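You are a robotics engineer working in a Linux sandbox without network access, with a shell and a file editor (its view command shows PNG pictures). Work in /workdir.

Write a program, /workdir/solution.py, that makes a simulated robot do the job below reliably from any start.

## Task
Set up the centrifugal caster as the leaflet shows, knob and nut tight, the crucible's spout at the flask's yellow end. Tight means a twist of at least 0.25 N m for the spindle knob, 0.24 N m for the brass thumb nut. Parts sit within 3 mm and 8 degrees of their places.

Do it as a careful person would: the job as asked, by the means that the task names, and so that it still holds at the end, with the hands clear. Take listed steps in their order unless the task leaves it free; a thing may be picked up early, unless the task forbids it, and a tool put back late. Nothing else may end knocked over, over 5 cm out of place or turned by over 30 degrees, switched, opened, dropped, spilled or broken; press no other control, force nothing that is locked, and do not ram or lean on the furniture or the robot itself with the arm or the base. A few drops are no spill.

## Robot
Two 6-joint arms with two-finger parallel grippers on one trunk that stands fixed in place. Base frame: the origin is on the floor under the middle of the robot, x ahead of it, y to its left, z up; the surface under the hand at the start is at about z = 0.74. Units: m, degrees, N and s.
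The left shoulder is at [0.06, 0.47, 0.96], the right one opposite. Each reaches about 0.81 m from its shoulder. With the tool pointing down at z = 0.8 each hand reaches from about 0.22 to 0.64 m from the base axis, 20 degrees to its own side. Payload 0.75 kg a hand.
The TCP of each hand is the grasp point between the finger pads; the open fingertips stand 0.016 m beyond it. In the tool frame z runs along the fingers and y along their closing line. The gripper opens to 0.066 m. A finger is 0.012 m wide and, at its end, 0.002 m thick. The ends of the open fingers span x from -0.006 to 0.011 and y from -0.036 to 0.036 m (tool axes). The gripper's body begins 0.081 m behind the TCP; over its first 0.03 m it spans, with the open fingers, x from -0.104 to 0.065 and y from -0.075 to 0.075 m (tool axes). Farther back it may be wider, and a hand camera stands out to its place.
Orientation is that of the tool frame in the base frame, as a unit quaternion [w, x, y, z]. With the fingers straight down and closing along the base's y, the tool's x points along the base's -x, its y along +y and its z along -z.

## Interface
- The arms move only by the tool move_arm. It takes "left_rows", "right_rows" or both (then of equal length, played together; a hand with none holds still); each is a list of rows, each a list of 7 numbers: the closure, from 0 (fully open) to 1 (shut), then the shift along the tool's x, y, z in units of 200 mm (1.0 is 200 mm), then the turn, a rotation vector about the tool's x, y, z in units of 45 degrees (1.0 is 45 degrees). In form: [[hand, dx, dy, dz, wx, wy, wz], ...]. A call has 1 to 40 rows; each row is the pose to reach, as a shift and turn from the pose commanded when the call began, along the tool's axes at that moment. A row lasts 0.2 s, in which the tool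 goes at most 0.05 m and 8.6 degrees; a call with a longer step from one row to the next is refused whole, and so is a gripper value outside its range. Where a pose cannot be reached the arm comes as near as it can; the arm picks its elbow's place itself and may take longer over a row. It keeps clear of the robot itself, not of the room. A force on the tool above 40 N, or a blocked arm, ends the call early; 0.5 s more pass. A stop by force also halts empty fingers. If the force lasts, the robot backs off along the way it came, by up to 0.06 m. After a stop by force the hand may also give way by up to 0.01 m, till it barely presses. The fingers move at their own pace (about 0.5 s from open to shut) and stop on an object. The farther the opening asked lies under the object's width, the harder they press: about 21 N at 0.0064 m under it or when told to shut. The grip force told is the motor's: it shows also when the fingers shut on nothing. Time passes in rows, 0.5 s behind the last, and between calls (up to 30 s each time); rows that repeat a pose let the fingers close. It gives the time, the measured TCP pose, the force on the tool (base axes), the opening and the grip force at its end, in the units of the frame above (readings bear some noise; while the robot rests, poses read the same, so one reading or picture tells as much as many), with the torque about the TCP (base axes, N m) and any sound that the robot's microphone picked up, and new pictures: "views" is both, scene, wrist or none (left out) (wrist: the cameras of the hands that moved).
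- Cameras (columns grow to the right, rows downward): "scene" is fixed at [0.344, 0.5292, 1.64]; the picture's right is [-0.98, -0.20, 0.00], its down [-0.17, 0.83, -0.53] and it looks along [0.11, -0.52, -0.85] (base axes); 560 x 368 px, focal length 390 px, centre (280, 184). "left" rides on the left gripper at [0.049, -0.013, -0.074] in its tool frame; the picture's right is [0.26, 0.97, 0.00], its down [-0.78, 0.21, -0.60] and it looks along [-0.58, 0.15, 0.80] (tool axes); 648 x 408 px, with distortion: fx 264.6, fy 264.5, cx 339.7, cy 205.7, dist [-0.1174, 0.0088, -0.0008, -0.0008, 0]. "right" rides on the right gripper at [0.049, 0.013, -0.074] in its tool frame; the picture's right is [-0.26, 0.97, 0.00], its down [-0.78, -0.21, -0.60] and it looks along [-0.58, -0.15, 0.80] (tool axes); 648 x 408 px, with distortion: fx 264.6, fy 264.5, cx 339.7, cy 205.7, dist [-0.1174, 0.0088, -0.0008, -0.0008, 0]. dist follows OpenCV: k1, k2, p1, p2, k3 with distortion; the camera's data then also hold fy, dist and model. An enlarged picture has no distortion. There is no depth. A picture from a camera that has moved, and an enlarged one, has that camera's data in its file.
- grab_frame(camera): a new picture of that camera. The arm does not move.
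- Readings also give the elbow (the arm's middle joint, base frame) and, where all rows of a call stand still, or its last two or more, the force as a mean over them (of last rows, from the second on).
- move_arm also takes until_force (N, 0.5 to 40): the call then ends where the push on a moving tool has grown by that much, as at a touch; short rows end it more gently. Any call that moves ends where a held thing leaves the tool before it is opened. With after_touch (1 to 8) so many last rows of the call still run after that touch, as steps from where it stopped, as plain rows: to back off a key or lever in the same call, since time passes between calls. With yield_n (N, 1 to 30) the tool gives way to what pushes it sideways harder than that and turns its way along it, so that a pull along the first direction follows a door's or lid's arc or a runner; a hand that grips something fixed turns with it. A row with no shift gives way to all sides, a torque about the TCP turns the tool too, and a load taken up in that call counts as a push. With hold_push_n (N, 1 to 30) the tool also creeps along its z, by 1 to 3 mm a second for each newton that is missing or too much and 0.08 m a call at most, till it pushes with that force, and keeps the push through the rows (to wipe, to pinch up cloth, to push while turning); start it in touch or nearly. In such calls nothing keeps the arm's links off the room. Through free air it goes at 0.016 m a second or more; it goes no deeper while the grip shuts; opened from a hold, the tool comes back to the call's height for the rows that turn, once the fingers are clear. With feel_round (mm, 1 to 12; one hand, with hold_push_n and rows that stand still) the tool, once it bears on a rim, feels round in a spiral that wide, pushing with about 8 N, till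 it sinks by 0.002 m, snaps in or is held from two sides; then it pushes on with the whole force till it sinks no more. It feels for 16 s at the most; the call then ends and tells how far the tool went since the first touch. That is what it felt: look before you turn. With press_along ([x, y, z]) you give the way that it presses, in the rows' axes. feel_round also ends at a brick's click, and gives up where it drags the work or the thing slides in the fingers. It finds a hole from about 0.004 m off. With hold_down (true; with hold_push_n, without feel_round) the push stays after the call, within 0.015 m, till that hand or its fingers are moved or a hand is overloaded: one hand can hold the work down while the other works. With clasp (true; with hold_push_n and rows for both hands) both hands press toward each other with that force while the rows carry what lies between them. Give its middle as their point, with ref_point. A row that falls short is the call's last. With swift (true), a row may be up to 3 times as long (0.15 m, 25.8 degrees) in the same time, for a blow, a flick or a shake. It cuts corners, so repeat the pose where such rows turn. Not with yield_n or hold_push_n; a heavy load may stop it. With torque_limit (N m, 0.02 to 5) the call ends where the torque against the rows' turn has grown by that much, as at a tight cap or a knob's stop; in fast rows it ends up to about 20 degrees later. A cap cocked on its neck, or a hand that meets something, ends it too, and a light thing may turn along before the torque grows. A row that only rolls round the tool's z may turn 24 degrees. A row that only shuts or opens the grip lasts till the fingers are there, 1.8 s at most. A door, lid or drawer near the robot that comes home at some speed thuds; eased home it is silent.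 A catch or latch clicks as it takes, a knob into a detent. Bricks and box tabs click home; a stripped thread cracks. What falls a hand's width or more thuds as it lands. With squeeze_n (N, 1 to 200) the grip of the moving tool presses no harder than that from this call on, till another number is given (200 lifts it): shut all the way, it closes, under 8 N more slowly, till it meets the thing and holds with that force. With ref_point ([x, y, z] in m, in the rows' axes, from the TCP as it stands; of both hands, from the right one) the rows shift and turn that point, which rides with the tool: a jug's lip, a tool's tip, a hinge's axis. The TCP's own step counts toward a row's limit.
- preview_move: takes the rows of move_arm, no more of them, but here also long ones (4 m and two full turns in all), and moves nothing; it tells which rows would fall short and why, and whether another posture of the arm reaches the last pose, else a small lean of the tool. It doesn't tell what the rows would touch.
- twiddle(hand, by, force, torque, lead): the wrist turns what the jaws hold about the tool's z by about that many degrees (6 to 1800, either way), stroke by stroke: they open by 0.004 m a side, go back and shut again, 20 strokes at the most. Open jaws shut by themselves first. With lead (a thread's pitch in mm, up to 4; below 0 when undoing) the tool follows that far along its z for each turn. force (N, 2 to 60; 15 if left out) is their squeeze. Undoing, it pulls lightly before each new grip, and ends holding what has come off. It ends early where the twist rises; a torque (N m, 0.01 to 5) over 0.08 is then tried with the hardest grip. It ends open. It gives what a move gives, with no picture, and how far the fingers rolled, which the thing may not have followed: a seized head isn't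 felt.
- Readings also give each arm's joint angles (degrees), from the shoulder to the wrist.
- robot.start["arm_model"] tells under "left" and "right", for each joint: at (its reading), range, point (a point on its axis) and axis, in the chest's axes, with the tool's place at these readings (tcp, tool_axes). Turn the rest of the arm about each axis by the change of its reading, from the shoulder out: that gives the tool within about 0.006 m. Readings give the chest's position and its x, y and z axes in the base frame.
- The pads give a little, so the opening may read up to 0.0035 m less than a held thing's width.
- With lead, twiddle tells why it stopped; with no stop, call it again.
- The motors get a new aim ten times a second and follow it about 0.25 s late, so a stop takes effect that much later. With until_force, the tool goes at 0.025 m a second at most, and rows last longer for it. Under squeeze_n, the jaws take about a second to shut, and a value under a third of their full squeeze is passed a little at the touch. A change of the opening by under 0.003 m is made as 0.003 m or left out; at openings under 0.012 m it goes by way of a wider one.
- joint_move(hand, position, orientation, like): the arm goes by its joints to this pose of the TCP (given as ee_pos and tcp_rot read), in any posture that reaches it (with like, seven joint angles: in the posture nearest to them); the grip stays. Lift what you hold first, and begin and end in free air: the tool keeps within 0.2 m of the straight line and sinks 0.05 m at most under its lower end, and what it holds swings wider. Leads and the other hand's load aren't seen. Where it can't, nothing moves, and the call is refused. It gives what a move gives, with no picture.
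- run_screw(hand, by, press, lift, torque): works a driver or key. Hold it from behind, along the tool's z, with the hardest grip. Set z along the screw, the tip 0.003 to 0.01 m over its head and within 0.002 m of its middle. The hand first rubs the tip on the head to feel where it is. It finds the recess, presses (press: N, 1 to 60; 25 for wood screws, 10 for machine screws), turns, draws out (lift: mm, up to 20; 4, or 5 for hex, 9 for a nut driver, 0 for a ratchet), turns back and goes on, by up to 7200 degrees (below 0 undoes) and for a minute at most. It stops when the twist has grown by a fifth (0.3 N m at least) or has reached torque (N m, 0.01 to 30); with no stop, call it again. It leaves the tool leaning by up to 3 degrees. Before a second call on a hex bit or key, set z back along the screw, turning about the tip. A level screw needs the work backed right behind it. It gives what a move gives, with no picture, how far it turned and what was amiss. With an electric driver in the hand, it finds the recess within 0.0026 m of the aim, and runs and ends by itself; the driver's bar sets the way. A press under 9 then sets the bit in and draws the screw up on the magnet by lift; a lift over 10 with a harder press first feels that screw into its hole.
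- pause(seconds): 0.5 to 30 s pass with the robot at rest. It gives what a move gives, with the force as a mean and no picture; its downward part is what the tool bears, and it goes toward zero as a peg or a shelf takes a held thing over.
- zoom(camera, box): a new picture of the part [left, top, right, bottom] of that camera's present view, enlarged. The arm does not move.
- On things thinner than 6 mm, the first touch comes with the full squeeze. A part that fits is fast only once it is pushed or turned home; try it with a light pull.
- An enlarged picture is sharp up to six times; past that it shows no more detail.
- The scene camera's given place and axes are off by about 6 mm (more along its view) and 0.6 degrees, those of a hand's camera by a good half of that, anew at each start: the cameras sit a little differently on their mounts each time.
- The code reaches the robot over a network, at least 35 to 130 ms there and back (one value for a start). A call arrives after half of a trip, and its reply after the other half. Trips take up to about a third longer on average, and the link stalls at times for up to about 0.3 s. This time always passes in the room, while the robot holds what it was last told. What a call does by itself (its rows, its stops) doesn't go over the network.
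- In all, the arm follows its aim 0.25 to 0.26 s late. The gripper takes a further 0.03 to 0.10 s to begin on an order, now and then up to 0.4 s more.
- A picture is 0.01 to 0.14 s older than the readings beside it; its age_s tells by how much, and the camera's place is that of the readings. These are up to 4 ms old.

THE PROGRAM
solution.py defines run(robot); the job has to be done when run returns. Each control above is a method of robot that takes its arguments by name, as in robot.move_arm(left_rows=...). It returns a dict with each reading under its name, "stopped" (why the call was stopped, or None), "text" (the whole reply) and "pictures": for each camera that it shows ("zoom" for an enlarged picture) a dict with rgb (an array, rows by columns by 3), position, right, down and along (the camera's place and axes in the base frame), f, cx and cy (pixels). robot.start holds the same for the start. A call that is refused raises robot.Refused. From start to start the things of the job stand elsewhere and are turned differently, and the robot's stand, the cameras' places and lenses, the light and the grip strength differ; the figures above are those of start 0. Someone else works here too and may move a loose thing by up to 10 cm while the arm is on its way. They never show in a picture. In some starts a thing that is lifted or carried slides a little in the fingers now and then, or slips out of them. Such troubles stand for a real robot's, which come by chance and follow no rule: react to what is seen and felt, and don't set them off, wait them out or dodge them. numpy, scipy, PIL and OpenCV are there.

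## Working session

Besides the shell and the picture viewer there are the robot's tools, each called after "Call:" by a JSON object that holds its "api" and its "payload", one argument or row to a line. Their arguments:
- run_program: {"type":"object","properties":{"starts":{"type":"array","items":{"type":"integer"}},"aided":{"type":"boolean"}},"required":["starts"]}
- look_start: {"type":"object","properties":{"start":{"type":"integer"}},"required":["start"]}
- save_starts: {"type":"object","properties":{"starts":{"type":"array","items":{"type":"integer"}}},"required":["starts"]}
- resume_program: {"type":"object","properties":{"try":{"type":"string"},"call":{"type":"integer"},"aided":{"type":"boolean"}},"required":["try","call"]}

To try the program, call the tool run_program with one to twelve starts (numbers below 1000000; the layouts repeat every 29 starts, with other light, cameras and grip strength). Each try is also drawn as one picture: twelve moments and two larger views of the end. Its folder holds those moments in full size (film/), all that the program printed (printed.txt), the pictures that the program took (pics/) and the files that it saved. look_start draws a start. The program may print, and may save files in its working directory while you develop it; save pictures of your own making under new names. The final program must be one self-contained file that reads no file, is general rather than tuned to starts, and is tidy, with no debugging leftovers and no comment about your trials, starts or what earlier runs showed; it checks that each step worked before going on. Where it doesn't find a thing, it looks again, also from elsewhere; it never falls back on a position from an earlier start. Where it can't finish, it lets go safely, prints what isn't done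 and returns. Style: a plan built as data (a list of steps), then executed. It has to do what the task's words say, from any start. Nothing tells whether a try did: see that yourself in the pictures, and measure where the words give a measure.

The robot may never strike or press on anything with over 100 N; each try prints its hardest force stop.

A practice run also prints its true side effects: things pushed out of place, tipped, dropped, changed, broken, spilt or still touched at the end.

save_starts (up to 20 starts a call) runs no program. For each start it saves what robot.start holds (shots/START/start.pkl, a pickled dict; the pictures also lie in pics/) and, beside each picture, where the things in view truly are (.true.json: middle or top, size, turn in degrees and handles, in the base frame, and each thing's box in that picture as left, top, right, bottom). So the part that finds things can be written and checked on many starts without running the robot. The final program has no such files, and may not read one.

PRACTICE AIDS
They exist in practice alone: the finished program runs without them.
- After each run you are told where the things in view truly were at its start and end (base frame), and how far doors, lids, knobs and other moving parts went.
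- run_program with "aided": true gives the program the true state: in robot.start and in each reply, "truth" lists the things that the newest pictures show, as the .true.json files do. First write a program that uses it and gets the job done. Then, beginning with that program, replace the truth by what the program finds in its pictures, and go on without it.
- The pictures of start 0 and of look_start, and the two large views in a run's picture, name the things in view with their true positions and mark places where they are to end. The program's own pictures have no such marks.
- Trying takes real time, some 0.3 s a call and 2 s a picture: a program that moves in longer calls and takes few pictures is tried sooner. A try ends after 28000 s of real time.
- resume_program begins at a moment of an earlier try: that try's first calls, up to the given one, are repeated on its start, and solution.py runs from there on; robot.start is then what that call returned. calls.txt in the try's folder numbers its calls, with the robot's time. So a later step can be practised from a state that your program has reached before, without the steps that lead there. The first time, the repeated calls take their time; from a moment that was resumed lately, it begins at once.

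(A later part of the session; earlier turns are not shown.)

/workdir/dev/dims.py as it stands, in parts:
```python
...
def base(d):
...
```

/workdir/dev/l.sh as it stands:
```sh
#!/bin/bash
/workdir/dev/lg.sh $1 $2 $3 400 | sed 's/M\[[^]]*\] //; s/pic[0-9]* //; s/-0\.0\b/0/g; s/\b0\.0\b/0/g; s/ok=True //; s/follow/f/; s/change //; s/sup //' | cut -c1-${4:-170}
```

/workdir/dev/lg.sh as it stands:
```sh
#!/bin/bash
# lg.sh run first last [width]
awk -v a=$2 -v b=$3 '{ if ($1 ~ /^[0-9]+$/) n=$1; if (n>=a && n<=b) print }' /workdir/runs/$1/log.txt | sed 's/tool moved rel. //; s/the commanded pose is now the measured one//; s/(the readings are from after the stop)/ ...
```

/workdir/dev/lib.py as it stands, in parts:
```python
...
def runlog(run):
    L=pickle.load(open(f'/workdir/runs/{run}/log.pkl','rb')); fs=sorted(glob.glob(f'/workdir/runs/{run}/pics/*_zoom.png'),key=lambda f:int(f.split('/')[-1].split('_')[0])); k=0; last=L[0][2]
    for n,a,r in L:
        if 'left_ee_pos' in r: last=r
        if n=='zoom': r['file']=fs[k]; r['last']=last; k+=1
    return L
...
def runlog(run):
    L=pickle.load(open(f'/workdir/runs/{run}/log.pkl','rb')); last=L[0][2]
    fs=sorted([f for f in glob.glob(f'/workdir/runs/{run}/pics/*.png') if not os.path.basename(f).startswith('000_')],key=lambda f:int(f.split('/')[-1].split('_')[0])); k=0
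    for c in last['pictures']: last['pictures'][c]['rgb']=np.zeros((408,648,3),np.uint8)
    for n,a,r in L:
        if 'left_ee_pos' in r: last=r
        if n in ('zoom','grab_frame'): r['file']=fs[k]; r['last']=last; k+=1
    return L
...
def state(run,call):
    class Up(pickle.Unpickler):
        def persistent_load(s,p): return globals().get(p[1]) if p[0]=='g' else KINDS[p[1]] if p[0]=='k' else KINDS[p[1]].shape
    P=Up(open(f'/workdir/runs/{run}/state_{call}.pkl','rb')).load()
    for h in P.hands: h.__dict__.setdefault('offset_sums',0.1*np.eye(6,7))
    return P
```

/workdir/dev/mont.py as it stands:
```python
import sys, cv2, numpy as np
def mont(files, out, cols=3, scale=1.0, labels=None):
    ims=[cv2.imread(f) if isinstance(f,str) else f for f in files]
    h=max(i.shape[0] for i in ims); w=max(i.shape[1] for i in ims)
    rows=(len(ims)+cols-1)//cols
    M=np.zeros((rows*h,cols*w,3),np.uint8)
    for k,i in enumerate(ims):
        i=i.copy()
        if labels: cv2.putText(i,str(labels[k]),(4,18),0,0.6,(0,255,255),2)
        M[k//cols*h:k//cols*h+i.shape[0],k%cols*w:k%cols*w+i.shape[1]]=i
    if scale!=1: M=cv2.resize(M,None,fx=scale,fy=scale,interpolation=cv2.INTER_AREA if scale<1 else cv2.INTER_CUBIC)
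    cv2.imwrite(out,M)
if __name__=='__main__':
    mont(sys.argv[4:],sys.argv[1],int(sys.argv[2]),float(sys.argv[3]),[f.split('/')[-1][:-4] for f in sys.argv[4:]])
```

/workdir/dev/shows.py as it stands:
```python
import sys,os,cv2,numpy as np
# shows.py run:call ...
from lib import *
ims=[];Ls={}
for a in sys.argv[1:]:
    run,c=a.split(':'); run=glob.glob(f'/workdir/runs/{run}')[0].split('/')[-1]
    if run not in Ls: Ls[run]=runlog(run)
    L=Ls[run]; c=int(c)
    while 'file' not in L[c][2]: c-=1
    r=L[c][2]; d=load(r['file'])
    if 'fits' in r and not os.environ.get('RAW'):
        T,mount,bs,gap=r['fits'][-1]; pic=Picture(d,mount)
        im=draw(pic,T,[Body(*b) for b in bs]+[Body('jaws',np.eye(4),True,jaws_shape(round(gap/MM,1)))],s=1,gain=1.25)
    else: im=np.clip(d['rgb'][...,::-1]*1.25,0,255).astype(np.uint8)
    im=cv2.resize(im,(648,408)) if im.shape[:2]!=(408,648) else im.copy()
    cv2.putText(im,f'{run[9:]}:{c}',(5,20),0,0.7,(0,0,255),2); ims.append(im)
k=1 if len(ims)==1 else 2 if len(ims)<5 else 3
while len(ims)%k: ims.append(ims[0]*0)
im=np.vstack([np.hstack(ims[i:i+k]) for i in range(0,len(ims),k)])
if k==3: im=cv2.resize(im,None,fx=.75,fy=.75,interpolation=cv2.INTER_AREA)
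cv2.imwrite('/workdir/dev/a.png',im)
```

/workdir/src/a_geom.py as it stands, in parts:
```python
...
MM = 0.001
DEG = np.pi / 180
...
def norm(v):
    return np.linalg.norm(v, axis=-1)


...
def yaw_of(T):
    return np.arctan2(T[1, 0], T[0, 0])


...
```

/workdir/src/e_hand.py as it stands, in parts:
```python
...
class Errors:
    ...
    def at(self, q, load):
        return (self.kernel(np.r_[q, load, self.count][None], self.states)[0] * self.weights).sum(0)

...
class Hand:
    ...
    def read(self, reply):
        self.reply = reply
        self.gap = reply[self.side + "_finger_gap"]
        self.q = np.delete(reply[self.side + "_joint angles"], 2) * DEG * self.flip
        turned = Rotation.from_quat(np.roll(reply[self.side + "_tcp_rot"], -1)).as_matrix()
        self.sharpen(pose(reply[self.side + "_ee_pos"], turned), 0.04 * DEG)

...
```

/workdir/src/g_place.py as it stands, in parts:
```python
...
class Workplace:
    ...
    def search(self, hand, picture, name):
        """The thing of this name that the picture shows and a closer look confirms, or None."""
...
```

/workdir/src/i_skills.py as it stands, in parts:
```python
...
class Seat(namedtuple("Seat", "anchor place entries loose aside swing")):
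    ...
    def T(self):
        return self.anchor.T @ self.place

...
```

```bash
cd /workdir && cat > dev/t68.py <<'E'
# arm rubs: where the hole is (radial from shoulder, tangential, z) before and after each rub
import re,glob,sys,numpy as np
for d in sorted(sum([glob.glob(f'/workdir/runs/{a}*') for a in sys.argv[1:]],[])):
    try: L=open(d+'/log.txt').read().split('\n')
    except: continue
    for i,l in enumerate(L):
        if l.startswith('TAKE arm') and l.endswith('802.0)'):
            j=i+1
            while j<len(L) and not (L[j].startswith('==') or L[j].startswith('TAKE')): j+=1
            S=L[i:j+1]
            m=re.match(r'TAKE arm (\w) cost (\S+) w40 lean (\S+) cant (\S+).*to \((\S+) (\S+)',l)
            seat=np.array([float(m.group(5)),float(m.group(6))]); sh=np.array([60,470 if m.group(1)=='l' else -470]); r=(seat-sh)/np.linalg.norm(seat-sh); t=np.array([-r[1],r[0]])*(1 if m.group(1)=='l' else -1)
            out=[];last=None;rub=False
            for s in S:
                k=re.search(r'held arm.*change \([^)]*\)\(\S+ (\S+) .* at \((\S+) (\S+) (\S+)\) tilt (\S+)',s)
                if k:
                    p=np.array([float(k.group(2)),float(k.group(3))])-seat; now=f'{p@r:.1f},{p@t:.1f}'
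                    if rub: out.append(f'[{last}>{now} z{float(k.group(4))-802:.0f} s{float(k.group(1)):.0f}]')
                    rub=False; last=now
                if ' rub ' in s: rub=True
            if out: print(d[14:],m.group(1),m.group(3),' '.join(out))
E
python3 dev/t68.py 033 034 035
```

```text
033_start63 l 32 [0.7,-2.6>-1.3,-0.5 z36 s5] [-1.3,-0.5>-0.3,0.4 z29 s0] [0.6,-1.7>0.3,-0.3 z6 s1]
033_start64 l 16 [-1.8,0.1>-1.7,0.7 z35 s5] [-1.7,0.7>-2.2,-0.2 z17 s-4] [1.3,-0.1>-0.0,-0.4 z4 s-0]
033_start67 r 44 [2.1,-1.2>1.3,-1.6 z42 s-16] [2.0,-1.3>0.7,-1.5 z37 s-0] [1.9,-2.7>1.4,-0.8 z36 s0] [1.4,-0.8>1.3,-2.3 z34 s-0] [1.2,-0.9>-0.2,-0.6 z6 s0] [-0.2,-0.6>0.4,-0.3 z3 s1]
033_start71 l 28 [-0.1,-2.1>0.3,-0.1 z36 s4] [1.1,-1.0>0.3,-0.8 z36 s4] [0.3,-0.8>-0.4,-0.6 z30 s-0] [-0.6,-1.0>0.1,-0.9 z6 s3] [0.1,-0.9>0.2,-0.2 z4 s2]
033_start72 r 24 [1.8,-0.5>1.9,-0.5 z37 s-0] [4.1,0.3>2.0,-1.5 z37 s-0] [1.8,-0.5>1.7,-0.9 z37 s-0] [4.1,-0.2>2.2,-0.3 z39 s-3] [4.3,0.1>2.3,-1.4 z37 s-0] [3.8,-0.2>2.7,-1.1 z38 s-1]
033_start72 r 28 [1.9,-0.4>1.3,-0.9 z37 s-5] [1.7,-2.0>2.6,-3.3 z38 s-8] [2.2,-1.6>1.8,-0.1 z37 s-0]
034_start69 r 40 [0.7,0.1>1.3,-0.3 z32 s1] [0.4,0.6>-0.4,2.1 z5 s1] [-0.4,2.1>-0.8,2.2 z3 s0]
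034_start71 l 24 [0.2,0.7>1.0,0.5 z33 s0] [0.1,1.1>0.5,-0.1 z7 s5] [0.5,-0.1>0.5,-0.4 z2 s-0]
034_start72 r 20 [1.3,-0.0>1.1,-0.1 z36 s0] [1.1,-0.1>0.3,-0.0 z28 s-0] [0.4,0.6>0.3,0.1 z8 s-7] [1.2,-0.7>0.2,-0.1 z6 s0]
034_start73 r 20 [1.4,0.3>-1.3,0.1 z31 s-0] [0.9,0.3>0.3,-0.2 z7 s-1] [1.5,0.3>0.1,-0.1 z4 s-0]
034_start74 r 12 [0.7,0.4>0.3,0.7 z32 s0] [-0.1,0.2>-0.0,-0.3 z4 s-2]
034_start75 l 40 [-1.4,-0.5>0.7,0.8 z32 s-1] [0.7,1.3>0.5,-0.1 z5 s1]
034_start76 r 20 [0.6,-0.7>0.8,-0.3 z34 s0] [0.9,-0.3>-0.5,-0.1 z4 s2]
034_start77 r 47 [1.9,0.2>0.9,1.1 z32 s0] [0.3,1.0>-1.0,1.6 z6 s4] [-1.5,2.0>-1.6,2.2 z3 s5] [-1.6,2.2>-1.1,1.3 z6 s0] [-1.1,1.3>-0.9,1.9 z6 s-0] [-0.9,1.9>-0.9,1.8 z6 s1] [-0.9,1.8>-1.1,2.2 z8 s-2] [-1.1,2.2>-0.4,1.5 z7 s1]
034_start78 l 36 [1.2,-1.5>0.6,-0.2 z35 s2] [-0.1,-0.4>0.3,-0.0 z6 s5] [0.3,-0.0>-0.3,-0.6 z1 s1]
034_start79 r 8 [-1.0,-0.3>0.5,0.5 z31 s0] [1.2,-0.0>0.1,-0.1 z5 s-1]
034_start80 r -0 [1.0,0.0>-1.3,-0.2 z30 s0] [0.4,0.8>-0.2,-0.1 z5 s-3] [-0.2,-0.1>0.1,0.0 z1 s0]
034_start81 r 32 [1.5,-0.4>0.5,0.3 z33 s0] [0.4,-0.9>-0.1,-0.5 z5 s-1]
035_start77 r 47 [0.1,-0.7>-0.4,1.2 z27 s3] [-0.8,2.3>-0.4,3.1 z15 s-3] [0.1,2.6>-1.3,3.3 z14 s-1] [-0.9,2.8>-0.3,2.6 z15 s-0] [-0.7,2.5>-0.8,2.6 z14 s2] [-0.4,1.8>-0.6,2.2 z14 s2] [-0.1,2.1>-0.3,2.3 z15 s0]
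035_start82 r 4 [-0.6,-1.0>0.5,-0.5 z33 s0] [0.8,0.2>-0.0,-0.1 z7 s-1] [-0.0,-0.1>-0.0,-0.6 z2 s0]
035_start83 l 28 [1.9,-0.2>-1.3,0.8 z34 s5] [0.6,-0.6>0.6,-0.2 z6 s3]
035_start84 l 40 [0.4,-1.0>-0.2,-0.1 z32 s1] [1.1,-0.5>-0.4,0.5 z7 s7] [-0.4,0.5>-0.5,1.1 z5 s5]
035_start85 l 36 [1.9,-0.5>0.6,0.7 z32 s1] [0.5,0.3>-0.7,0.7 z6 s6]
035_start86 l 8 [0.5,0.7>-0.8,1.2 z31 s0] [-0.1,0.9>-0.9,-0.0 z5 s4]
035_start87 l 40 [1.5,1.0>-0.8,1.1 z31 s-0] [-0.4,1.8>-0.8,1.3 z8 s6] [-1.2,0.6>-0.5,1.2 z4 s3]
035_start88 r 8 [1.2,-0.3>-0.3,-0.5 z31 s0] [0.8,0.5>-0.5,-0.5 z4 s-1]
035_start89 r 24 [0.9,1.4>0.7,1.4 z34 s-2] [-0.3,-0.2>0.6,-0.3 z11 s-1] [1.6,0.6>0.3,-0.4 z11 s-1] [1.4,0.1>1.4,-0.2 z13 s-1] [0.4,-0.1>0.6,-0.3 z11 s-2] [1.6,-0.8>0.4,-0.1 z12 s-1] [1.2,0.1>-0.1,-0.1 z9 s4]
035_start90 r 44 [0.9,-0.4>2.4,0.5 z38 s-5] [0.9,0.2>2.6,0.3 z38 s-5] [1.6,-0.5>2.3,0.6 z35 s-2]
035_start91 r 20 [0.7,-0.4>1.3,-0.2 z33 s0] [1.3,0.2>0.2,-0.3 z6 s-1]
035_start97 l 47 [1.5,0.3>1.4,2.1 z37 s7]
```

```bash
cd /workdir && grep -n "TAKE arm" runs/035_start89/log.txt runs/035_start77/log.txt; awk '/TAKE arm.*802.0/{f=1} f{print} /DONE fit arm/{exit}' runs/035_start89/log.txt | sed 's/M\[[^]]*\] //; s/pic[0-9]* //; s/-0\.0\b/0/g; s/\b0\.0\b/0/g; s/ok=True //; s/follow/f/; s/change //; s/sup //' | grep -v " base " | tail -n +13 | cut -c1-170
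```

```text
runs/035_start89/log.txt:49:TAKE arm r cost 3.8 w40 lean 24 cant -4 slant 0 at (277.3 -14.8 740.0) to (497.6 0.7 802.0)
runs/035_start77/log.txt:58:TAKE arm r cost 14.0 w40 lean 47 cant -8 slant 0 at (411.8 41.8 740.0) to (611.7 12.4 802.0)
  89 r held arm 0.84/432 (-0.4 -0.3 0.7)(2.0 -0.2 -1.1) at (278.8 -13.4 760.2) tilt 2.4 true [[0.284, -0.03, 0.793] y-94.0 t2 z[0.759, 0.828]]
  90 r f 1 to (275.3 -38.5 780.1) miss (0 0.4 0.5)(0.1 0.1 0) F(-3.5 -3.6 -4.3) gap 40.0/32.9
  91 r f 11 to (436.2 -72.9 890.0) miss (-0.3 2.4 0.1)(0.1 -0.2 -0.2) F(0.2 1.1 -5.4) gap 40.0/32.7
  92 r held arm 0.84/419 (-0.1 0 0)(0.1 -0.2 -0.1) at (444.1 -46.3 870.1) tilt 0.6 true [[0.448, -0.058, 0.903] y-106.0 t0 z[0.869, 0.936]]
  93 r f 6 to (469.2 -42.3 877.0) miss (1.7 1.5 4.2)(0.4 -0.5 0.1) F(0.2 -0.3 -4.5) gap 40.0/32.5
  94 r f 1 to (469.2 -42.3 877.0) miss (0.8 1.3 3.3)(0.4 -0.2 0) F(-7.3 -6.1 -6.5) gap 40.0/32.7
  95 r held arm 0.85/381 (0.1 0 -0.1)(-0.4 0.1 0.2) at (478.3 -17.1 860.7) tilt 0.4 true [[0.482, -0.028, 0.893] y-106.0 t0 z[0.859, 0.927]]
  96 r f 8 to (489.7 -23.2 867.0) miss (1.7 0 -2.1)(0 0.1 0.1) F(-3.7 -3.7 -6.4) gap 40.0/33.1
  97 r held arm 0.88/370 (0 0 0.1)(0.1 0 -0.1) at (499.3 0.4 844.7) tilt 0.2 true [[0.503, -0.009, 0.876] y-106.0 t0 z[0.843, 0.91]]
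  98 r rub 3.5 (2.3 1.3 3.8)->(1.2 -0.8 -6.1) tilt 0.2 F(-0.5 -1.5 -5.0) gap 40.0/32.5
  99 r held arm 0.87/353 (-0.7 -0.2 -0.6)(1.0 -2.3 -0.3) at (499.1 0.3 835.5) tilt 2.7 true [[0.501, -0.012, 0.867] y-106.0 t3 z[0.827, 0.906]]
  100 r f 8 to (490.0 -22.9 836.2) miss (0.7 0.2 2.1)(0.1 -0.1 0.2) F(-3.2 -2.1 -5.2) gap 40.0/31.9
  101 r held arm 0.86/259 (-2.3 -0.1 -4.1)(0.2 -10.4 0.1) at (498.6 1.3 822.9) tilt 10.5 true [[0.5, -0.015, 0.851] y-106.0 t10 z[0.789, 0.914]]
  102 r f 8 to (493.0 -21.8 835.1) miss (0.1 0.8 -2.9)(0.1 0.1 0.1) F(12.9 13.4 0.3) gap 40.0/31.8
  103 r held arm 0.84/297 (-0.6 0 -1.0)(0 -2.8 0.1) at (497.6 1.8 814.1) tilt 4.9 true [[0.502, -0.012, 0.845] y-98.0 t5 z[0.797, 0.892]]
  104 r f 8 to (495.5 -22.3 834.2) miss (-0.1 -0.1 0.6)(0.2 -0.1 0.1) F(-8.8 -7.5 -6.9) gap 40.0/31.7
  105 r held arm 0.88/329 (0 0.1 -0.1)(-0.3 0.1 0.1) at (497.2 0.6 816.7) tilt 5.5 true [[0.503, -0.014, 0.847] y-90.0 t6 z[0.801, 0.894]]
  106 r rub 3.5 (-0.3 -0.4 5.1)->(0.2 0.3 1.4) tilt 5.9 F(-2.0 -2.0 -3.3) gap 40.0/32.0
  107 r held arm 0.84/313 (-0.2 -0.1 -0.3)(0.3 -0.8 0) at (497.8 1.3 813.0) tilt 6.7 true [[0.503, -0.014, 0.844] y-90.0 t7 z[0.795, 0.893]]
  108 r f 3 to (495.4 -22.3 835.0) miss (1.6 0.7 4.4)(0.4 -0.5 0.4) F(7.5 7.7 -2.5) gap 40.0/31.6
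  109 r held arm 0.82/325 (0 0 0)(-0.1 0 0) at (499.1 1.5 821.0) tilt 6.6 true [[0.504, -0.013, 0.852] y-89.0 t7 z[0.803, 0.9]]
  110 r rub 4.5 (1.3 0.9 9.5)->(0.1 0.4 0.8) tilt 6.7 F(-16.8 -16.3 -5.3) gap 40.0/32.5
  111 r held arm 0.81/306 (-0.2 0.1 -0.6)(-0.2 -1.4 -0.1) at (497.5 1.2 812.9) tilt 7.6 true [[0.503, -0.014, 0.843] y-89.0 t8 z[0.791, 0.895]]
  112 r f 3 to (495.3 -22.1 834.6) miss (1.1 0.9 3.4)(0.1 -0.2 0) F(6.7 7.0 -2.5) gap 40.0/32.0
  113 r held arm 0.79/324 (0 0 0)(-0.2 0 0) at (498.6 1.7 820.3) tilt 7.0 true [[0.503, -0.013, 0.851] y-90.0 t8 z[0.801, 0.901]]
  114 r rub 3.0 (1.1 1.0 8.6)->(0.9 0.7 2.4) tilt 7.5 F(-11.3 -11.7 -4.5) gap 40.0/32.1
  115 r held arm 0.78/304 (-0.2 0 -0.6)(0.2 -1.4 -0.1) at (498.4 1.9 814.6) tilt 8.7 true [[0.503, -0.014, 0.844] y-89.0 t9 z[0.789, 0.899]]
  116 r f 3 to (495.1 -22.0 834.1) miss (0.3 0.4 0.2)(0.2 -0.2 0.2) F(-4.2 -3.2 -6.5) gap 40.0/31.8
  117 r held arm 0.80/321 (0 0 -0.1)(-0.1 0 0) at (497.8 1.0 817.2) tilt 8.0 true [[0.502, -0.014, 0.847] y-89.0 t9 z[0.795, 0.9]]
  118 r rub 6.0 (0.2 0.5 5.7)->(0.4 0.5 0.8) tilt 8.5 F(-1.3 -3.0 1.5) gap 40.0/32.3
  119 r held arm 0.80/304 (-0.3 0 -0.7)(-0.1 -1.5 0.1) at (497.8 1.4 813.3) tilt 9.5 true [[0.502, -0.015, 0.843] y-90.0 t10 z[0.786, 0.9]]
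  120 r f 3 to (494.9 -21.9 833.7) miss (0.3 1.7 6.5)(0.3 -0.4 0.5) F(4.4 4.4 -0.9) gap 40.0/32.4
  121 r held arm 0.85/318 (0 0 0.1)(0.1 0.1 0) at (498.1 2.4 823.5) tilt 9.3 true [[0.502, -0.013, 0.853] y-89.0 t10 z[0.799, 0.908]]
  122 r rub 4.0 (0.6 1.4 12.1)->(0.2 0.5 2.2) tilt 9.8 F(-1.9 -0.7 0.3) gap 40.0/32.0
  123 r held arm 0.81/310 (-0.1 0.1 -0.5)(-0.5 -0.8 0) at (497.8 1.0 814.3) tilt 10.1 true [[0.502, -0.015, 0.843] y-90.0 t11 z[0.785, 0.902]]
  124 r f 3 to (494.9 -21.8 833.4) miss (0.9 1.0 8.7)(0.5 -0.6 0.3) F(-2.8 -2.6 -4.7) gap 40.0/31.7
  125 r held arm 0.83/316 (0 0 0)(0.2 0 0) at (498.5 1.5 826.0) tilt 9.7 true [[0.502, -0.014, 0.855] y-89.0 t10 z[0.8, 0.911]]
  126 r rub 8.0 (1.1 0.9 14.3)->(-0.3 2.1 -0.3) tilt 10.5 F(-6.3 -7.4 -7.4) gap 40.0/31.9
  127 r held arm 0.86/336 (2.0 -0.1 -0.2)(0.4 3.8 0.1) at (497.4 0.7 811.2) tilt 8.6 true [[0.501, -0.013, 0.842] y-90.0 t9 z[0.795, 0.889]]
fit the arm: the arm does not go on
  128 r grip 50 F(8.4 9.3 0) gap 49.9/0.1
== RECOVER: call 128 t=232.7
  129 l grip 62 F(0.2 0.8 0.8) gap 62.1/0
  130 r grip 62 F(0 -0.3 -2.1) gap 61.8/0.1
  131 r f 7 to (495.5 -21.0 885.2) miss (-1.9 -0.8 -3.7)(-0.3 0.4 0.2) F(2.1 2.7 -1.5) gap 61.8/0
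  132 r f 5 to (493.6 -21.8 906.5) miss (-1.1 -1.4 -1.1)(-0.2 0.3 0.1) F(-5.2 -5.1 -2.3) gap 61.8/0
  134 r arm 0.79/500 tool moved rel. (1.5 -0.6 -1.4)(0.5 0.7 -0.6)
  INSPECT arm miss (0.4 -0.3 1.1)(0.7 -0.5 0.6) 0.79 true [[0.505, -0.011, 0.835] y-89.0 t0 z[0.802, 0.868]]
== DONE fit arm: call 134 t=239.1
```

```bash
cd /workdir/dev && python3 - <<'E'
from lib import *
for run,c in (('035_start97',131),('034_start77',145),('033_start72',176),('029_start68',177),('026_start68',140),('028_start48',108),('035_start85',649)):
    L=runlog(run)
    for k in range(c-2,c+2):
        n,a,r=L[k]
        if n=='move_arm':
            s='left' if 'left_rows' in a else 'right'
            print(run,k,len(a[s+'_rows']),r['time'],r[s+'_finger_gap'],r[s+'_gripper_force'],r[s+'_wrist_force'],r[s+'_ft_torque'],str(r['stopped'])[:70],[l for l in r['text'].split('\n') if 'heard' in l])
        else:
            print('    ',k,[(t['centre'],t['yaw'],t['tilt'],t['foot_top_z']) for t in r.get('truth',[]) if t['name']=='caster arm'])
    for k in range(c+2,c+12):
        t=[(t['centre'],t['yaw'],t['tilt'],t['foot_top_z']) for t in L[k][2].get('truth',[]) if t['name']=='caster arm'] if k<len(L) else []
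        if t: print('    after',k,t); break
E
```

```text
035_start97 129 6 231.8 0.0398 25.3 [-1.4, 0.5, -5.2] [-0.02, 0.13, -0.12] None []
     130 [([0.614, 0.038, 0.883], -66.0, 1, [0.848, 0.917])]
035_start97 131 39 239.8 0.0 16.4 [-2.5, 2.0, -0.2] [-0.02, -0.07, 0.14] stopped in row 33 (left hand): the held thing left the tool; the comma []
035_start97 132 1 241.1 0.0496 0.0 [3.0, -1.1, -0.2] [0.01, 0.1, -0.11] None []
    after 133 [([0.625, 0.048, 0.843], -23.0, 11, [0.779, 0.906])]
     143 [([0.601, -0.014, 0.839], -92.0, 10, [0.784, 0.893])]
034_start77 144 6 266.4 0.0404 24.7 [-1.0, -5.8, 1.8] [-0.35, 0.48, 0.05] None []
034_start77 145 39 270.7 0.0262 24.9 [2.0, -1.0, 3.5] [-0.33, 0.24, -0.01] stopped in row 17 (right hand): the held thing left the tool; the comm []
034_start77 146 1 271.7 0.0502 0.0 [6.0, 4.3, -0.1] [-0.06, 0.06, 0.18] None []
    after 147 [([0.604, -0.013, 0.836], -92.0, 4, [0.791, 0.881])]
033_start72 174 5 323.5 0.04 22.5 [0.1, 0.1, -5.2] [0.05, -0.15, -0.05] None []
     175 [([0.506, -0.059, 0.877], -90.0, 0, [0.844, 0.911])]
033_start72 176 39 325.2 0.0 17.6 [-0.1, 0.2, -2.0] [0.08, -0.2, 0.0] stopped in row 6 (right hand): the held thing left the tool; the comma []
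033_start72 177 1 326.4 0.0497 0.1 [-2.3, -2.6, -1.0] [-0.05, -0.02, -0.04] None []
    after 178 [([0.627, -0.102, 0.76], -100.0, 90, [0.74, 0.78])]
029_start68 175 39 286.7 0.0398 21.5 [1.8, -4.6, -6.1] [0.0, -0.25, 0.12] None []
     176 [([0.602, 0.041, 0.839], -91.0, 6, [0.797, 0.881])]
029_start68 177 39 291.9 0.0061 22.2 [-6.7, 3.2, 1.1] [-0.09, 0.01, 0.15] stopped in row 21 (left hand): the held thing left the tool; the comma []
029_start68 178 1 292.9 0.05 0.2 [-4.2, 2.5, 1.1] [-0.08, 0.08, -0.05] None []
    after 179 [([0.605, 0.039, 0.835], -90.0, 0, [0.802, 0.868])]
026_start68 138 10 212.8 0.0398 20.9 [-8.5, 4.6, -6.5] [-0.11, -0.15, 0.14] None []
     139 [([0.605, 0.038, 0.881], -90.0, 5, [0.84, 0.923])]
026_start68 140 39 220.6 0.0 17.3 [7.6, -4.2, 0.4] [0.13, 0.14, -0.15] stopped in row 32 (left hand): the held thing left the tool; the comma []
026_start68 141 1 221.8 0.0503 0.0 [-11.6, 6.3, 0.4] [-0.17, -0.13, 0.12] None []
    after 142 [([0.625, 0.046, 0.843], -33.0, 14, [0.773, 0.913])]
028_start48 106 11 166.2 0.0398 28.6 [-9.4, -4.9, -1.7] [0.03, -0.07, -0.1] None []
     107 [([0.603, -0.024, 0.862], -85.0, 35, [0.74, 0.984])]
028_start48 108 40 168.4 0.0 21.9 [-12.7, -9.2, -0.1] [0.11, -0.11, -0.02] stopped in row 6 (right hand): the held thing left the tool; the comma []
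028_start48 109 1 169.5 0.0623 0.0 [-1.6, -1.0, -1.9] [-0.04, -0.12, 0.0] None []
    after 110 [([0.59, -0.021, 0.853], -112.0, 31, [0.74, 0.966])]
     647 [([0.555, 0.039, 0.835], -90.0, 0, [0.802, 0.868])]
035_start85 648 1 1098.7 0.0551 24.3 [14.4, 9.0, 1.7] [-0.07, 0.2, 0.06] None []
035_start85 649 24 1100.5 0.0149 0.0 [-12.4, -7.8, -2.1] [0.17, -0.09, -0.05] stopped in row 3 (right hand): the held thing left the tool; the comma []
035_start85 650 1 1101.4 0.0601 0.0 [1.0, 0.0, 0.4] [0.02, 0.03, 0.0] None []
    after 651 [([0.555, 0.039, 0.835], -90.0, 0, [0.802, 0.868])]
```

```bash
cd /workdir/dev && python3 - <<'E'
from lib import *
for run,c in (('035_start97',131),('035_start97',127),('026_start68',140),('034_start77',145),('033_start72',176),('035_start90',103),('035_start89',98)):
    L=runlog(run); n,a,r=L[c]; s='left' if 'left_rows' in a else 'right'
    R=np.array(a[s+'_rows']); print(run,c,L[c-1][2].get(s+'_joint angles',L[c-2][2].get(s+'_joint angles')),r[s+'_joint angles']); print('  shift range mm',(R[:,1:4].min(0)*200).round(1),(R[:,1:4].max(0)*200).round(1),'turn',(R[:,4:].min(0)*45).round(1),(R[:,4:].max(0)*45).round(1))
E
awk '/TAKE arm.*802.0/{f=1} f{print} /DONE fit arm/{exit}' ../runs/035_start77/log.txt | sed 's/M\[[^]]*\] //; s/pic[0-9]* //; s/-0\.0\b/0/g; s/\b0\.0\b/0/g; s/ok=True //; s/follow/f/; s/change //; s/sup //' | grep -v " base " | tail -n +13 | cut -c1-170 | head -24
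```

```text
035_start97 131 [30.7, 54.5, 0.0, 54.9, 54.7, 34.9, -76.1] [31.0, 54.3, 0.0, 59.1, 63.0, 31.4, -88.4]
  shift range mm [ 1.8 -8.8  1.4] [17.3  4.   8.4] turn [-3.7 -5.2 -7.7] [1.1 1.5 9.8]
035_start97 127 [32.8, 54.6, 0.0, 51.4, 36.9, 35.4, -61.6] [32.7, 54.5, 0.0, 54.6, 42.1, 31.2, -67.7]
  shift range mm [ 1.9 -7.3  1.5] [14.9 -0.2  9.7] turn [-1.8 -2.5 -3.1] [0.8 0.9 3.6]
026_start68 140 [29.9, 64.8, 0.0, 30.1, 40.5, 58.6, -79.7] [30.3, 66.5, 0.0, 30.0, 40.6, 58.0, -80.1]
  shift range mm [  3.7 -13.4   3. ] [24.1 -1.3 19.2] turn [ 0.2  0.3 -3.1] [2.7 2.9 1. ]
034_start77 145 [28.7, 68.1, 0.0, 42.7, 74.7, 47.5, -109.0] [29.4, 67.5, 0.0, 42.7, 74.7, 48.0, -107.9]
  shift range mm [-1.  -2.1 -3.7] [1.6 4.  0.8] turn [-2.3 -2.3 -6.5] [1.9 2.9 6.6]
033_start72 176 [38.8, 54.7, 0.0, 40.1, 9.0, 78.2, -52.5] [38.8, 54.5, 0.0, 41.1, 9.4, 77.9, -53.0]
  shift range mm [-1.2 -2.9  2.1] [ 8.9  7.  14.5] turn [-1.7 -1.5 -2.5] [1.1 1.7 2.2]
035_start90 103 [36.4, 48.6, 0.0, 61.1, 36.7, 39.7, -64.2] [36.3, 48.4, 0.0, 64.4, 41.1, 35.5, -69.5]
  shift range mm [1.8 0.5 1.8] [14.1  6.8 11.6] turn [-0.2 -3.1 -5.6] [1.6 0.8 3.2]
035_start89 98 [43.8, 49.0, 0.0, 53.7, 9.3, 56.0, -37.6] [43.8, 48.9, 0.0, 55.7, 9.2, 54.0, -37.3]
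  shift range mm [ 1.3 -0.3  2. ] [11.2  6.1 12.7] turn [-1.3 -0.6 -1.6] [0.4 1.6 1.9]
  89 r f 1 to (416.6 16.5 785.2) miss (-0.2 -0.5 -0.1)(-0.1 0.1 0.1) F(-2.1 -2.8 -5.4) gap 40.1/24.5
  90 r f 9 to (541.2 -54.4 892.7) miss (4.4 0.4 5.3)(0.6 -0.8 -0.3) F(4.2 2.2 -5.2) gap 40.1/23.8
  91 r held arm 0.92/448 (0 0 -0.1)(0 -0.1 -0.1) at (555.0 -26.4 875.7) tilt 1.1 true [[0.543, -0.05, 0.909] y-106.0 t1 z[0.873, 0.944]]
  92 r f 6 to (579.0 -30.0 879.6) miss (-0.4 0.8 1.3)(0.2 -0.2 0.1) F(-2.2 -1.7 -6.0) gap 40.1/23.7
  93 r held arm 0.88/448 (0 0 0)(0 0 0) at (588.2 -2.0 858.5) tilt 0.4 true [[0.577, -0.025, 0.891] y-106.0 t0 z[0.858, 0.925]]
  94 r f 8 to (602.6 -14.8 869.6) miss (0 0.6 -1.3)(0 0.1 0) F(-8.3 -5.0 -6.3) gap 40.1/24.4
  95 r held arm 0.92/448 (0 -0.1 0)(0 0 0.1) at (611.3 13.0 845.9) tilt 0.2 true [[0.601, -0.01, 0.878] y-106.0 t0 z[0.845, 0.912]]
  96 r rub 3.5 (0.6 -0.4 5.6)->(-0.5 -0.4 -8.4) tilt 1.1 F(-4.9 -3.6 -7.0) gap 39.9/23.3
  97 r held arm 0.89/438 (2.7 -0.8 2.0)(3.0 3.4 -3.2) at (612.2 11.2 828.7) tilt 5.7 true [[0.598, -0.009, 0.862] y-107.0 t6 z[0.819, 0.904]]
  98 r f 6 to (603.2 -16.2 840.2) miss (1.6 -0.1 -1.5)(0 0 -0.2) F(6.9 4.6 -6.2) gap 39.9/23.8
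  99 r held arm 0.91/392 (0 0 0)(0 0.1 0) at (613.2 12.3 814.4) tilt 0.2 true [[0.601, -0.01, 0.848] y-106.0 t1 z[0.814, 0.881]]
  100 r f 8 to (607.0 -17.1 840.2) miss (0.2 0.1 -1.8)(0.1 -0.1 -0.1) F(12.9 5.2 -4.6) gap 39.9/23.7
  101 r held arm 0.88/397 (0 0 0)(0 0.1 0) at (611.8 12.7 814.0) tilt 0.1 true [[0.602, -0.009, 0.846] y-99.0 t0 z[0.813, 0.879]]
  102 r f 8 to (608.9 -18.9 838.2) miss (1.4 -2.5 -1.7)(0.3 0.6 -0.5) F(-1.2 -2.7 -3.1) gap 39.9/23.2
  103 r held arm 0.94/425 (-1.4 0.2 -0.9)(-0.4 -3.2 -0.1) at (612.6 10.1 816.0) tilt 8.8 true [[0.603, -0.014, 0.844] y-90.0 t9 z[0.789, 0.9]]
  104 r rub 3.5 (1.6 -2.6 4.8)->(2.1 0.4 2.4) tilt 8.8 F(2.7 -0.5 -0.8) gap 39.9/23.9
  105 r held arm 0.91/432 (-0.6 -0.1 -4.0)(0.5 -3.2 -0.5) at (613.4 9.8 816.8) tilt 11.2 true [[0.602, -0.015, 0.844] y-91.0 t11 z[0.786, 0.902]]
  106 r f 3 to (608.4 -14.4 837.0) miss (2.0 -2.2 0.4)(0.3 -0.1 0.1) F(12.0 2.5 -0.9) gap 39.9/23.5
  107 r held arm 0.91/430 (-0.5 0 -0.3)(0 -1.3 -0.2) at (613.5 10.5 817.5) tilt 10.7 true [[0.602, -0.014, 0.845] y-90.0 t10 z[0.789, 0.9]]
  108 r rub 4.5 (1.7 -2.6 5.2)->(1.9 1.1 2.5) tilt 11.8 F(-1.8 -1.5 -1.1) gap 39.9/23.3
  109 r held arm 0.88/431 (0.9 0 -5.0)(-0.1 -0.6 0.2) at (612.9 9.0 816.2) tilt 11.9 true [[0.601, -0.015, 0.844] y-91.0 t11 z[0.788, 0.9]]
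  110 r f 3 to (608.3 -9.9 834.3) miss (1.2 -2.7 0.6)(-0.2 0.1 -0.2) F(-13.5 -8.2 -4.3) gap 39.9/23.1
  111 r held arm 0.88/432 (0 0 -0.1)(0 0 0) at (612.9 9.7 817.4) tilt 11.5 true [[0.601, -0.013, 0.845] y-91.0 t10 z[0.792, 0.898]]
  112 r rub 3.0 (1.4 -3.1 6.0)->(1.9 0.2 3.9) tilt 13.9 F(-8.0 -9.2 2.4) gap 39.9/23.5
```

```bash
cd /workdir && dev/l.sh 035_start88 57 72 150; echo ...; dev/l.sh 035_start88 93 100 170; echo ...; dev/l.sh 035_start88 124 141 150; python3 dev/shows.py 035_start88:58 035_start88:64 035_start88:71 035_start88:128 035_start88:135 035_start88:473
```

```text
  57 r f 21 to (442.0 -284.4 817.6) miss (-1.0 -1.5 0.8)(0.1 -0.1 0.1) F(2.1 -0.1 -0.1) gap 66.1/0.1
  58 r carriage ok=False 0.54/464 (0 0 0)(0 0 0)
make room for the arm: the carriage is not where it was
== RECOVER: call 58 t=96.8
  59 r f 21 to (360.0 -320.0 1020.0) miss (-0.4 -0.7 0.8)(0.1 0 -0.2) F(-0.4 -2.0 -0.7) gap 66.1/0.1
TAKE large weight l cost 0.7 w52 lean 28 cant 0 slant 0 at (559.7 17.9 740.0) to (540.0 100.0 740.0)
  62 r f 9 to (280.0 -420.0 1060.0) miss (-1.8 -1.7 1.1)(-0.1 0.1 -0.1) F(-1.2 -0.4 -2.4) gap 66.1/0.1
  63 l f 20 to (558.5 19.0 818.8) miss (-0.1 -2.0 2.0)(-0.4 -0.2 0) F(4.7 -5.4 0.3) gap 66.1/0.1
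  64 l large weight ok=False 0.20/182 (0 0 0)(0 0 0)
make room for the arm: the large weight is not where it was
== RECOVER: call 64 t=114.5
  65 l f 16 to (470.0 150.0 1020.0) miss (-2.1 -2.1 -1.1)(0.1 0.1 0) F(2.0 -1.4 0.2) gap 66.1/0.1
  67 l base ok=False 0.29/500 (0 0 0)(0 0 0)
TAKE collar l cost 0.1 w32 lean 16 cant 0 slant 0 at (475.6 19.5 740.0) to (380.0 -50.0 740.0)
  69 l grip 52 F(8.2 -6.5 3.4) gap 52.1/0.1
  70 l f 17 to (476.0 19.0 818.3) miss (-0.6 -1.3 1.0)(0 -0.1 -0.2) F(-1.8 2.5 -0.6) gap 52.1/0
  71 l collar ok=False 0.19/115 (0 0 0)(0 0 0)
make room for the arm: the collar is not where it was
== RECOVER: call 71 t=128.1
  72 l grip 64 F(5.3 -6.2 0.2) gap 63.8/0
...
  93 r held cradle 0.88/246 (0.1 0 -1.6)(0.1 0 -0.2) at (643.7 -130.4 754.0) tilt 0.5 true [[0.642, -0.113, 0.766] y-30.0 t0 z[0.754, 0.779]]
  94 r f 7 to (635.2 -142.5 892.5) miss (-1.8 -1.6 -7.3)(0.1 -0.2 -0.1) F(-4.8 -2.3 -3.6) gap 39.5/32.7
  95 r f 24 to (367.2 -42.3 778.3) miss (-0.2 1.5 3.2)(0.3 -0.3 -0.2) F(-3.2 -7.5 0.6) gap 39.5/32.6
  96 r held cradle 0.82/246 (0.1 0 0.1)(0 -0.2 0) at (380.0 -48.7 763.1) tilt 0.5 true [[0.375, -0.051, 0.774] y-116.0 t0 z[0.761, 0.786]]
  97 r f 7 to (367.2 -42.4 756.5) miss (3.7 4.7 10.9)(0.8 -1.0 0.3) F(2.2 4.7 3.2) gap 39.5/32.4
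make room for the arm: something lies where the cradle was to be laid
== RECOVER: call 97 t=170.7
  98 r f 6 to (371.0 -37.6 827.4) miss (1.3 0.5 -3.2)(-0.1 0.1 0) F(2.0 5.8 -2.0) gap 39.5/32.7
  99 r f 1 to (372.3 -37.2 824.2) miss (0.4 -0.1 0.5)(-0.1 -0.2 0) F(-2.9 -4.8 -1.2) gap 39.5/33.2
  100 r f 15 to (400.2 -360.1 778.5) miss (-2.2 -2.3 -0.7)(-0.2 0.5 -0.3) F(-2.4 -1.5 -3.5) gap 39.5/33.1
...
  124 r f 3 to (540.9 -426.0 789.0) miss (-0.4 0.4 -1.4)(0.2 0.3 -0.3) F(-4.1 -0.4 -0.9) gap 59.3/0
  125 r carriage 0.82/468 (0.2 0.1 -0.4)(0 -0.1 -0.1)
TAKE large weight l cost 0.9 w52 lean 28 cant 0 slant 0 at (560.5 24.1 740.0) to (520.0 125.0 740.0)
  126 r f 16 to (280.0 -420.0 1060.0) miss (0.3 1.5 1.1)(0.2 -0.1 0.1) F(2.9 1.6 0.9) gap 59.3/0
  127 l f 20 to (559.2 25.1 818.8) miss (0.9 2.4 0.2)(0.1 -0.1 -0.1) F(-1.9 2.9 0.3) gap 63.8/0.1
  128 l large weight ok=False 0.42/182 (0 0 0)(0 0 0)
make room for the arm: the large weight is not where it was
== RECOVER: call 128 t=234.4
  129 r grip 66 F(2.4 1.2 0.2) gap 66.1/0
  130 l f 15 to (470.0 150.0 1020.0) miss (1.7 1.7 0.7)(0 -0.1 0) F(-0.8 -0.1 -0.6) gap 63.8/0
  132 l base ok=False 0.36/500 (0 0 0)(0 0 0)
TAKE large weight l cost 0.9 w52 lean 28 cant 0 slant 0 at (560.4 24.7 740.0) to (520.0 125.0 740.0)
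  134 l f 17 to (559.4 25.9 818.8) miss (0 -2.8 4.1)(-0.2 -0.2 -0.1) F(-8.9 7.0 -0.3) gap 63.8/0.1
  135 l large weight ok=False 0.36/182 (0 0 0)(0 0 0)
make room for the arm: the large weight is not where it was
== RECOVER: call 135 t=247.8
  136 l f 17 to (470.0 150.0 1020.0) miss (-1.0 -0.4 -0.7)(-0.1 0 0.1) F(3.7 -4.2 3.2) gap 63.8/0.1
  138 l base ok=False 0.38/500 (0 0 0)(0 0 0)
TAKE large weight l cost 0.9 w52 lean 28 cant 0 slant 0 at (560.7 24.3 740.0) to (520.0 125.0 740.0)
  140 l f 16 to (559.5 25.4 818.8) miss (1.0 1.1 1.7)(-0.1 -0.1 0.1) F(6.8 -5.3 0) gap 63.8/0.1
  141 l large weight 0.98/182 (-13.8 -20.1 -1.0)(0.1 0.5 0.1)
```

View /workdir/dev/a.png

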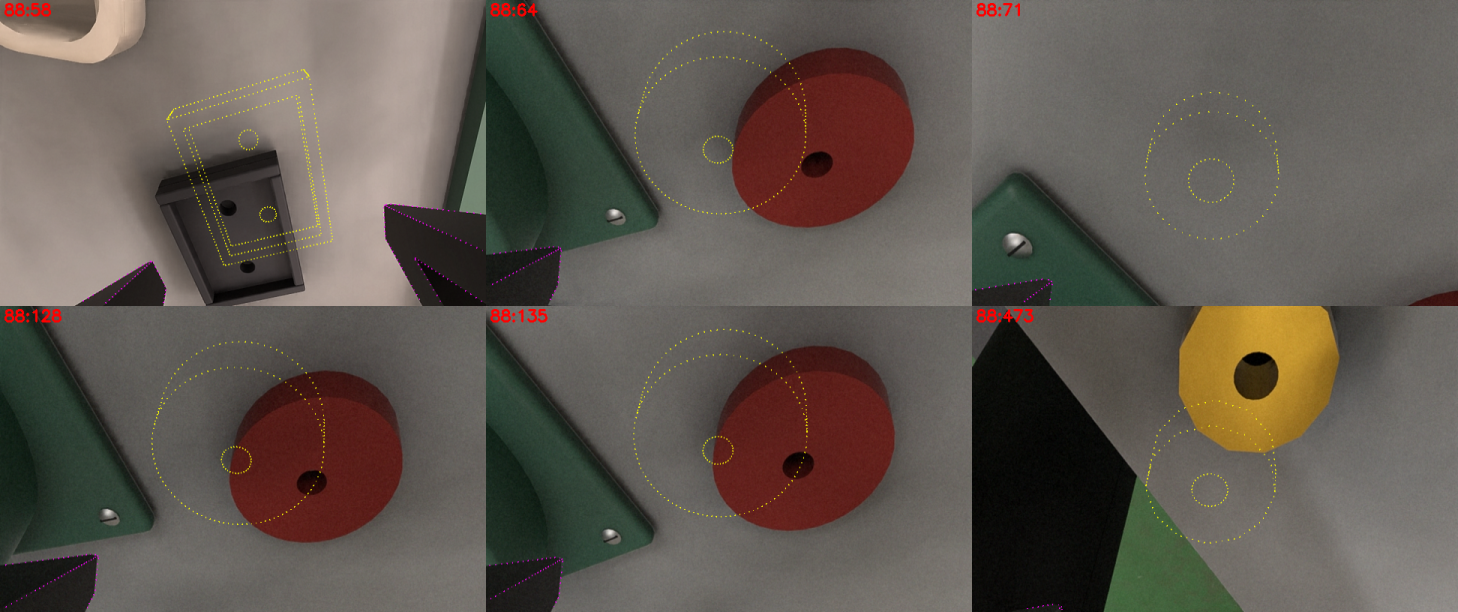

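```bash
cd /workdir && dev/l.sh 035_start88 0 56 150; python3 dev/shows.py 035_start88:8 035_start88:11 035_start88:12 035_start88:16 035_start88:18 035_start88:20;  python3 - <<'E'
import sys; sys.path.insert(0,'/workdir/dev')
from lib import *
L=runlog('035_start88')
for k in range(1,21): print(k,L[k][0],{a:b for a,b in L[k][1].items() if 'rows' not in a})
for c in (20,56,156):
    P=state('035_start88',c); print(c,P.base.T[:3,3],yaw_of(P.base.T)/DEG,[ (h.side,(h.errors.at(h.q,0)/np.r_[[DEG]*6,[MM]*3]).round(1)) for h in P.hands])
print([(t['name'],t['centre'],t['yaw']) for t in L[0][2]['truth'] if 'base' in t['name'] or 'weight' in t['name'] or 'collar' in t['name']])
print([(b.name,b.T[:2,3].round(3)) for b in state('035_start88',56).loose])
E
```

```text
  1 JUMP
  2 JUMP
  3 l f 15 to (360.0 100.0 1020.0) miss (0.1 1.8 0)(0.2 0.2 0.1) F(2.4 -3.4 1.3) gap 66.1/0.1
  6 l f 9 to (220.0 120.0 1020.0) miss (2.0 0.3 -1.5)(0 -0.1 0) F(0.5 -1.6 -0.7) gap 66.1/0.1
  8 l f 13 to (470.0 150.0 1020.0) miss (-1.4 0 1.8)(-0.1 0.2 0) F(1.4 -1.2 0.4) gap 66.1/0
  11 l f 16 to (280.0 420.0 1060.0) miss (-0.9 1.6 0.9)(0.1 -0.2 -0.3) F(-1.1 0.7 -1.5) gap 66.1/0.1
  12 r f 15 to (438.5 -159.2 980.0) miss (2.0 -0.5 -0.1)(0 0.1 0) F(4.6 3.4 1.7) gap 66.1/0.1
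  16 r base 0.87/500 (0.9 -7.1 -2.7)(-2.2 -0.3 0)
  17 r f 15 to (280.0 -420.0 1060.0) miss (-0.2 -0.6 1.5)(0 -0.2 0) F(-2.0 -0.1 -3.6) gap 66.1/0
  18 l f 19 to (421.3 -47.3 980.0) miss (-1.3 -2.0 1.5)(-0.1 0.1 0.1) F(-3.5 5.8 -2.9) gap 66.1/0.1
  20 l base 0.81/500 (11.2 -1.7 -3.1)(1.8 -0.7 -4.0)
== DONE locate base: call 20 t=34.7
  21 l f 15 to (360.0 100.0 1020.0) miss (-0.2 0.1 -0.9)(-0.1 -0.1 0) F(2.8 -4.1 0.9) gap 66.1/0
  31 l f 9 to (220.0 120.0 1020.0) miss (0.3 -1.6 0.8)(-0.1 -0.1 0.1) F(0.4 -0.4 -1.5) gap 66.1/0.1
  37 l f 13 to (470.0 150.0 1020.0) miss (-0.2 0.6 1.2)(-0.2 0 0) F(2.3 -1.7 0.7) gap 66.1/0.1
  39 l base ok=False 0.37/500 (0 0 0)(0 0 0)
  41 l f 16 to (280.0 420.0 1060.0) miss (-2.0 -0.1 2.4)(0.1 -0.3 -0.2) F(-1.4 -0.5 -1.0) gap 66.1/0
  42 r f 16 to (360.0 -100.0 1020.0) miss (-1.2 0.7 0.4)(0 -0.1 0) F(-4.0 -5.9 -3.2) gap 66.1/0.1
  44 r base 0.88/500 (1.9 5.4 -0.6)(1.3 1.4 1.1)
  46 r f 9 to (220.0 -120.0 1020.0) miss (1.9 -3.9 0.3)(0 -0.1 -0.1) F(-0.1 -0.6 -1.0) gap 66.1/0
  48 r base 0.89/500 (0 2.8 -0.8)(-0.1 0.2 -0.1)
  49 r f 13 to (470.0 -150.0 1020.0) miss (-1.3 1.9 -0.1)(0.1 0 0.1) F(-3.5 -1.7 -2.9) gap 66.1/0
  51 r base 0.83/500 (-0.3 0.1 0.2)(0 -0.1 0.1)
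  53 l f 5 to (280.0 420.0 1060.0) miss (0 0.1 -0.7)(0.1 0.2 0) F(1.1 0.6 -0.7) gap 66.1/0
  55 r f 16 to (280.0 -420.0 1060.0) miss (-2.2 1.6 -1.2)(-0.1 0.1 0.1) F(0.2 -0.9 -2.2) gap 66.1/0.1
== DONE find parts: call 56 t=85.1
TAKE carriage r cost 1.0 w50 lean 4 cant 0 slant 0 at (442.2 -287.2 740.0) to (400.0 -325.0 740.0)
1 joint_move {'hand': 'left', 'position': [0.2800000000000001, 0.42, 1.06], 'like': [12.804266065286747, -25.381630500326942, 0.0, 114.81261903982347, -0.0, 90.56901146050348, 12.804266065286747], 'orientation': [-7.842983835579698e-17, -6.151221298682731e-18, 1.0, 1.7874232056267186e-17]}
2 joint_move {'hand': 'right', 'position': [0.2800000000000001, -0.42, 1.06], 'like': [12.804266065286747, -25.381630500326942, 0.0, 114.81261903982347, 0.0, 90.56901146050348, 12.804266065286747], 'orientation': [-7.842983835579698e-17, 6.151221298682731e-18, 1.0, -1.7874232056267186e-17]}
3 move_arm {}
4 zoom {'camera': 'left', 'box': [209, 100, 456, 255]}
5 grab_frame {'camera': 'left'}
6 move_arm {}
7 grab_frame {'camera': 'left'}
8 move_arm {}
9 grab_frame {'camera': 'left'}
10 zoom {'camera': 'left', 'box': [22, 0, 257, 148]}
11 move_arm {}
12 move_arm {}
13 zoom {'camera': 'right', 'box': [224, 98, 472, 254]}
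14 grab_frame {'camera': 'right'}
15 zoom {'camera': 'right', 'box': [213, 0, 489, 173]}
16 zoom {'camera': 'right', 'box': [304, 66, 412, 134]}
17 move_arm {}
18 move_arm {}
19 grab_frame {'camera': 'left'}
20 zoom {'camera': 'left', 'box': [203, 0, 477, 172]}
20 [ 0.5097 -0.1049  0.74  ] -94.55216645884468 [('left', array([-0.1,  0.2,  0.1,  0. ,  0.3,  4.3, 12.3, -2.2,  0.2])), ('right', array([-0.3,  0. ,  0.2, -2. ,  0.8,  0.2, -1.3,  2. ,  0.1]))]
56 [ 0.5097 -0.1049  0.74  ] -94.55216643726378 [('left', array([-0.1,  0.2,  0.1,  0. ,  0.3,  4.3, 12.3, -2.2,  0.2])), ('right', array([ -3.7,   0.5,  -0.1,  -0.1,   0.8,  -4.3, -17.1,  21.1,   0.4]))]
156 [ 0.5097 -0.1049  0.74  ] -94.55216643726378 [('left', array([-1.1, -0.3,  1.5,  0.4,  0.3,  1.8, 21. ,  2. ,  0.9])), ('right', array([ -3.9,   0.3,   0. ,  -0. ,   0.8,  -4.5, -18.4,  22.1,   0.5]))]
[('spindle collar', [0.478, 0.042, 0.745], -64.0), ('large counterweight', [0.596, 0.197, 0.746], -74.0), ('large counterweight', [0.563, 0.047, 0.746], 76.0), ('small counterweight', [0.373, 0.05, 0.746], -116.0)]
[('carriage', array([ 0.442, -0.287])), ('large weight', array([0.56 , 0.018])), ('large weight', array([0.599, 0.164])), ('knob', array([0.363, 0.157])), ('small weight', array([0.372, 0.035])), ('collar', array([0.476, 0.02 ])), ('arm', array([ 0.325, -0.241])), ('nut', array([0.273, 0.072])), ('cradle', array([ 0.633, -0.143])), ('crucible', array([ 0.479, -0.367])), ('flask', array([ 0.599, -0.353]))]
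```

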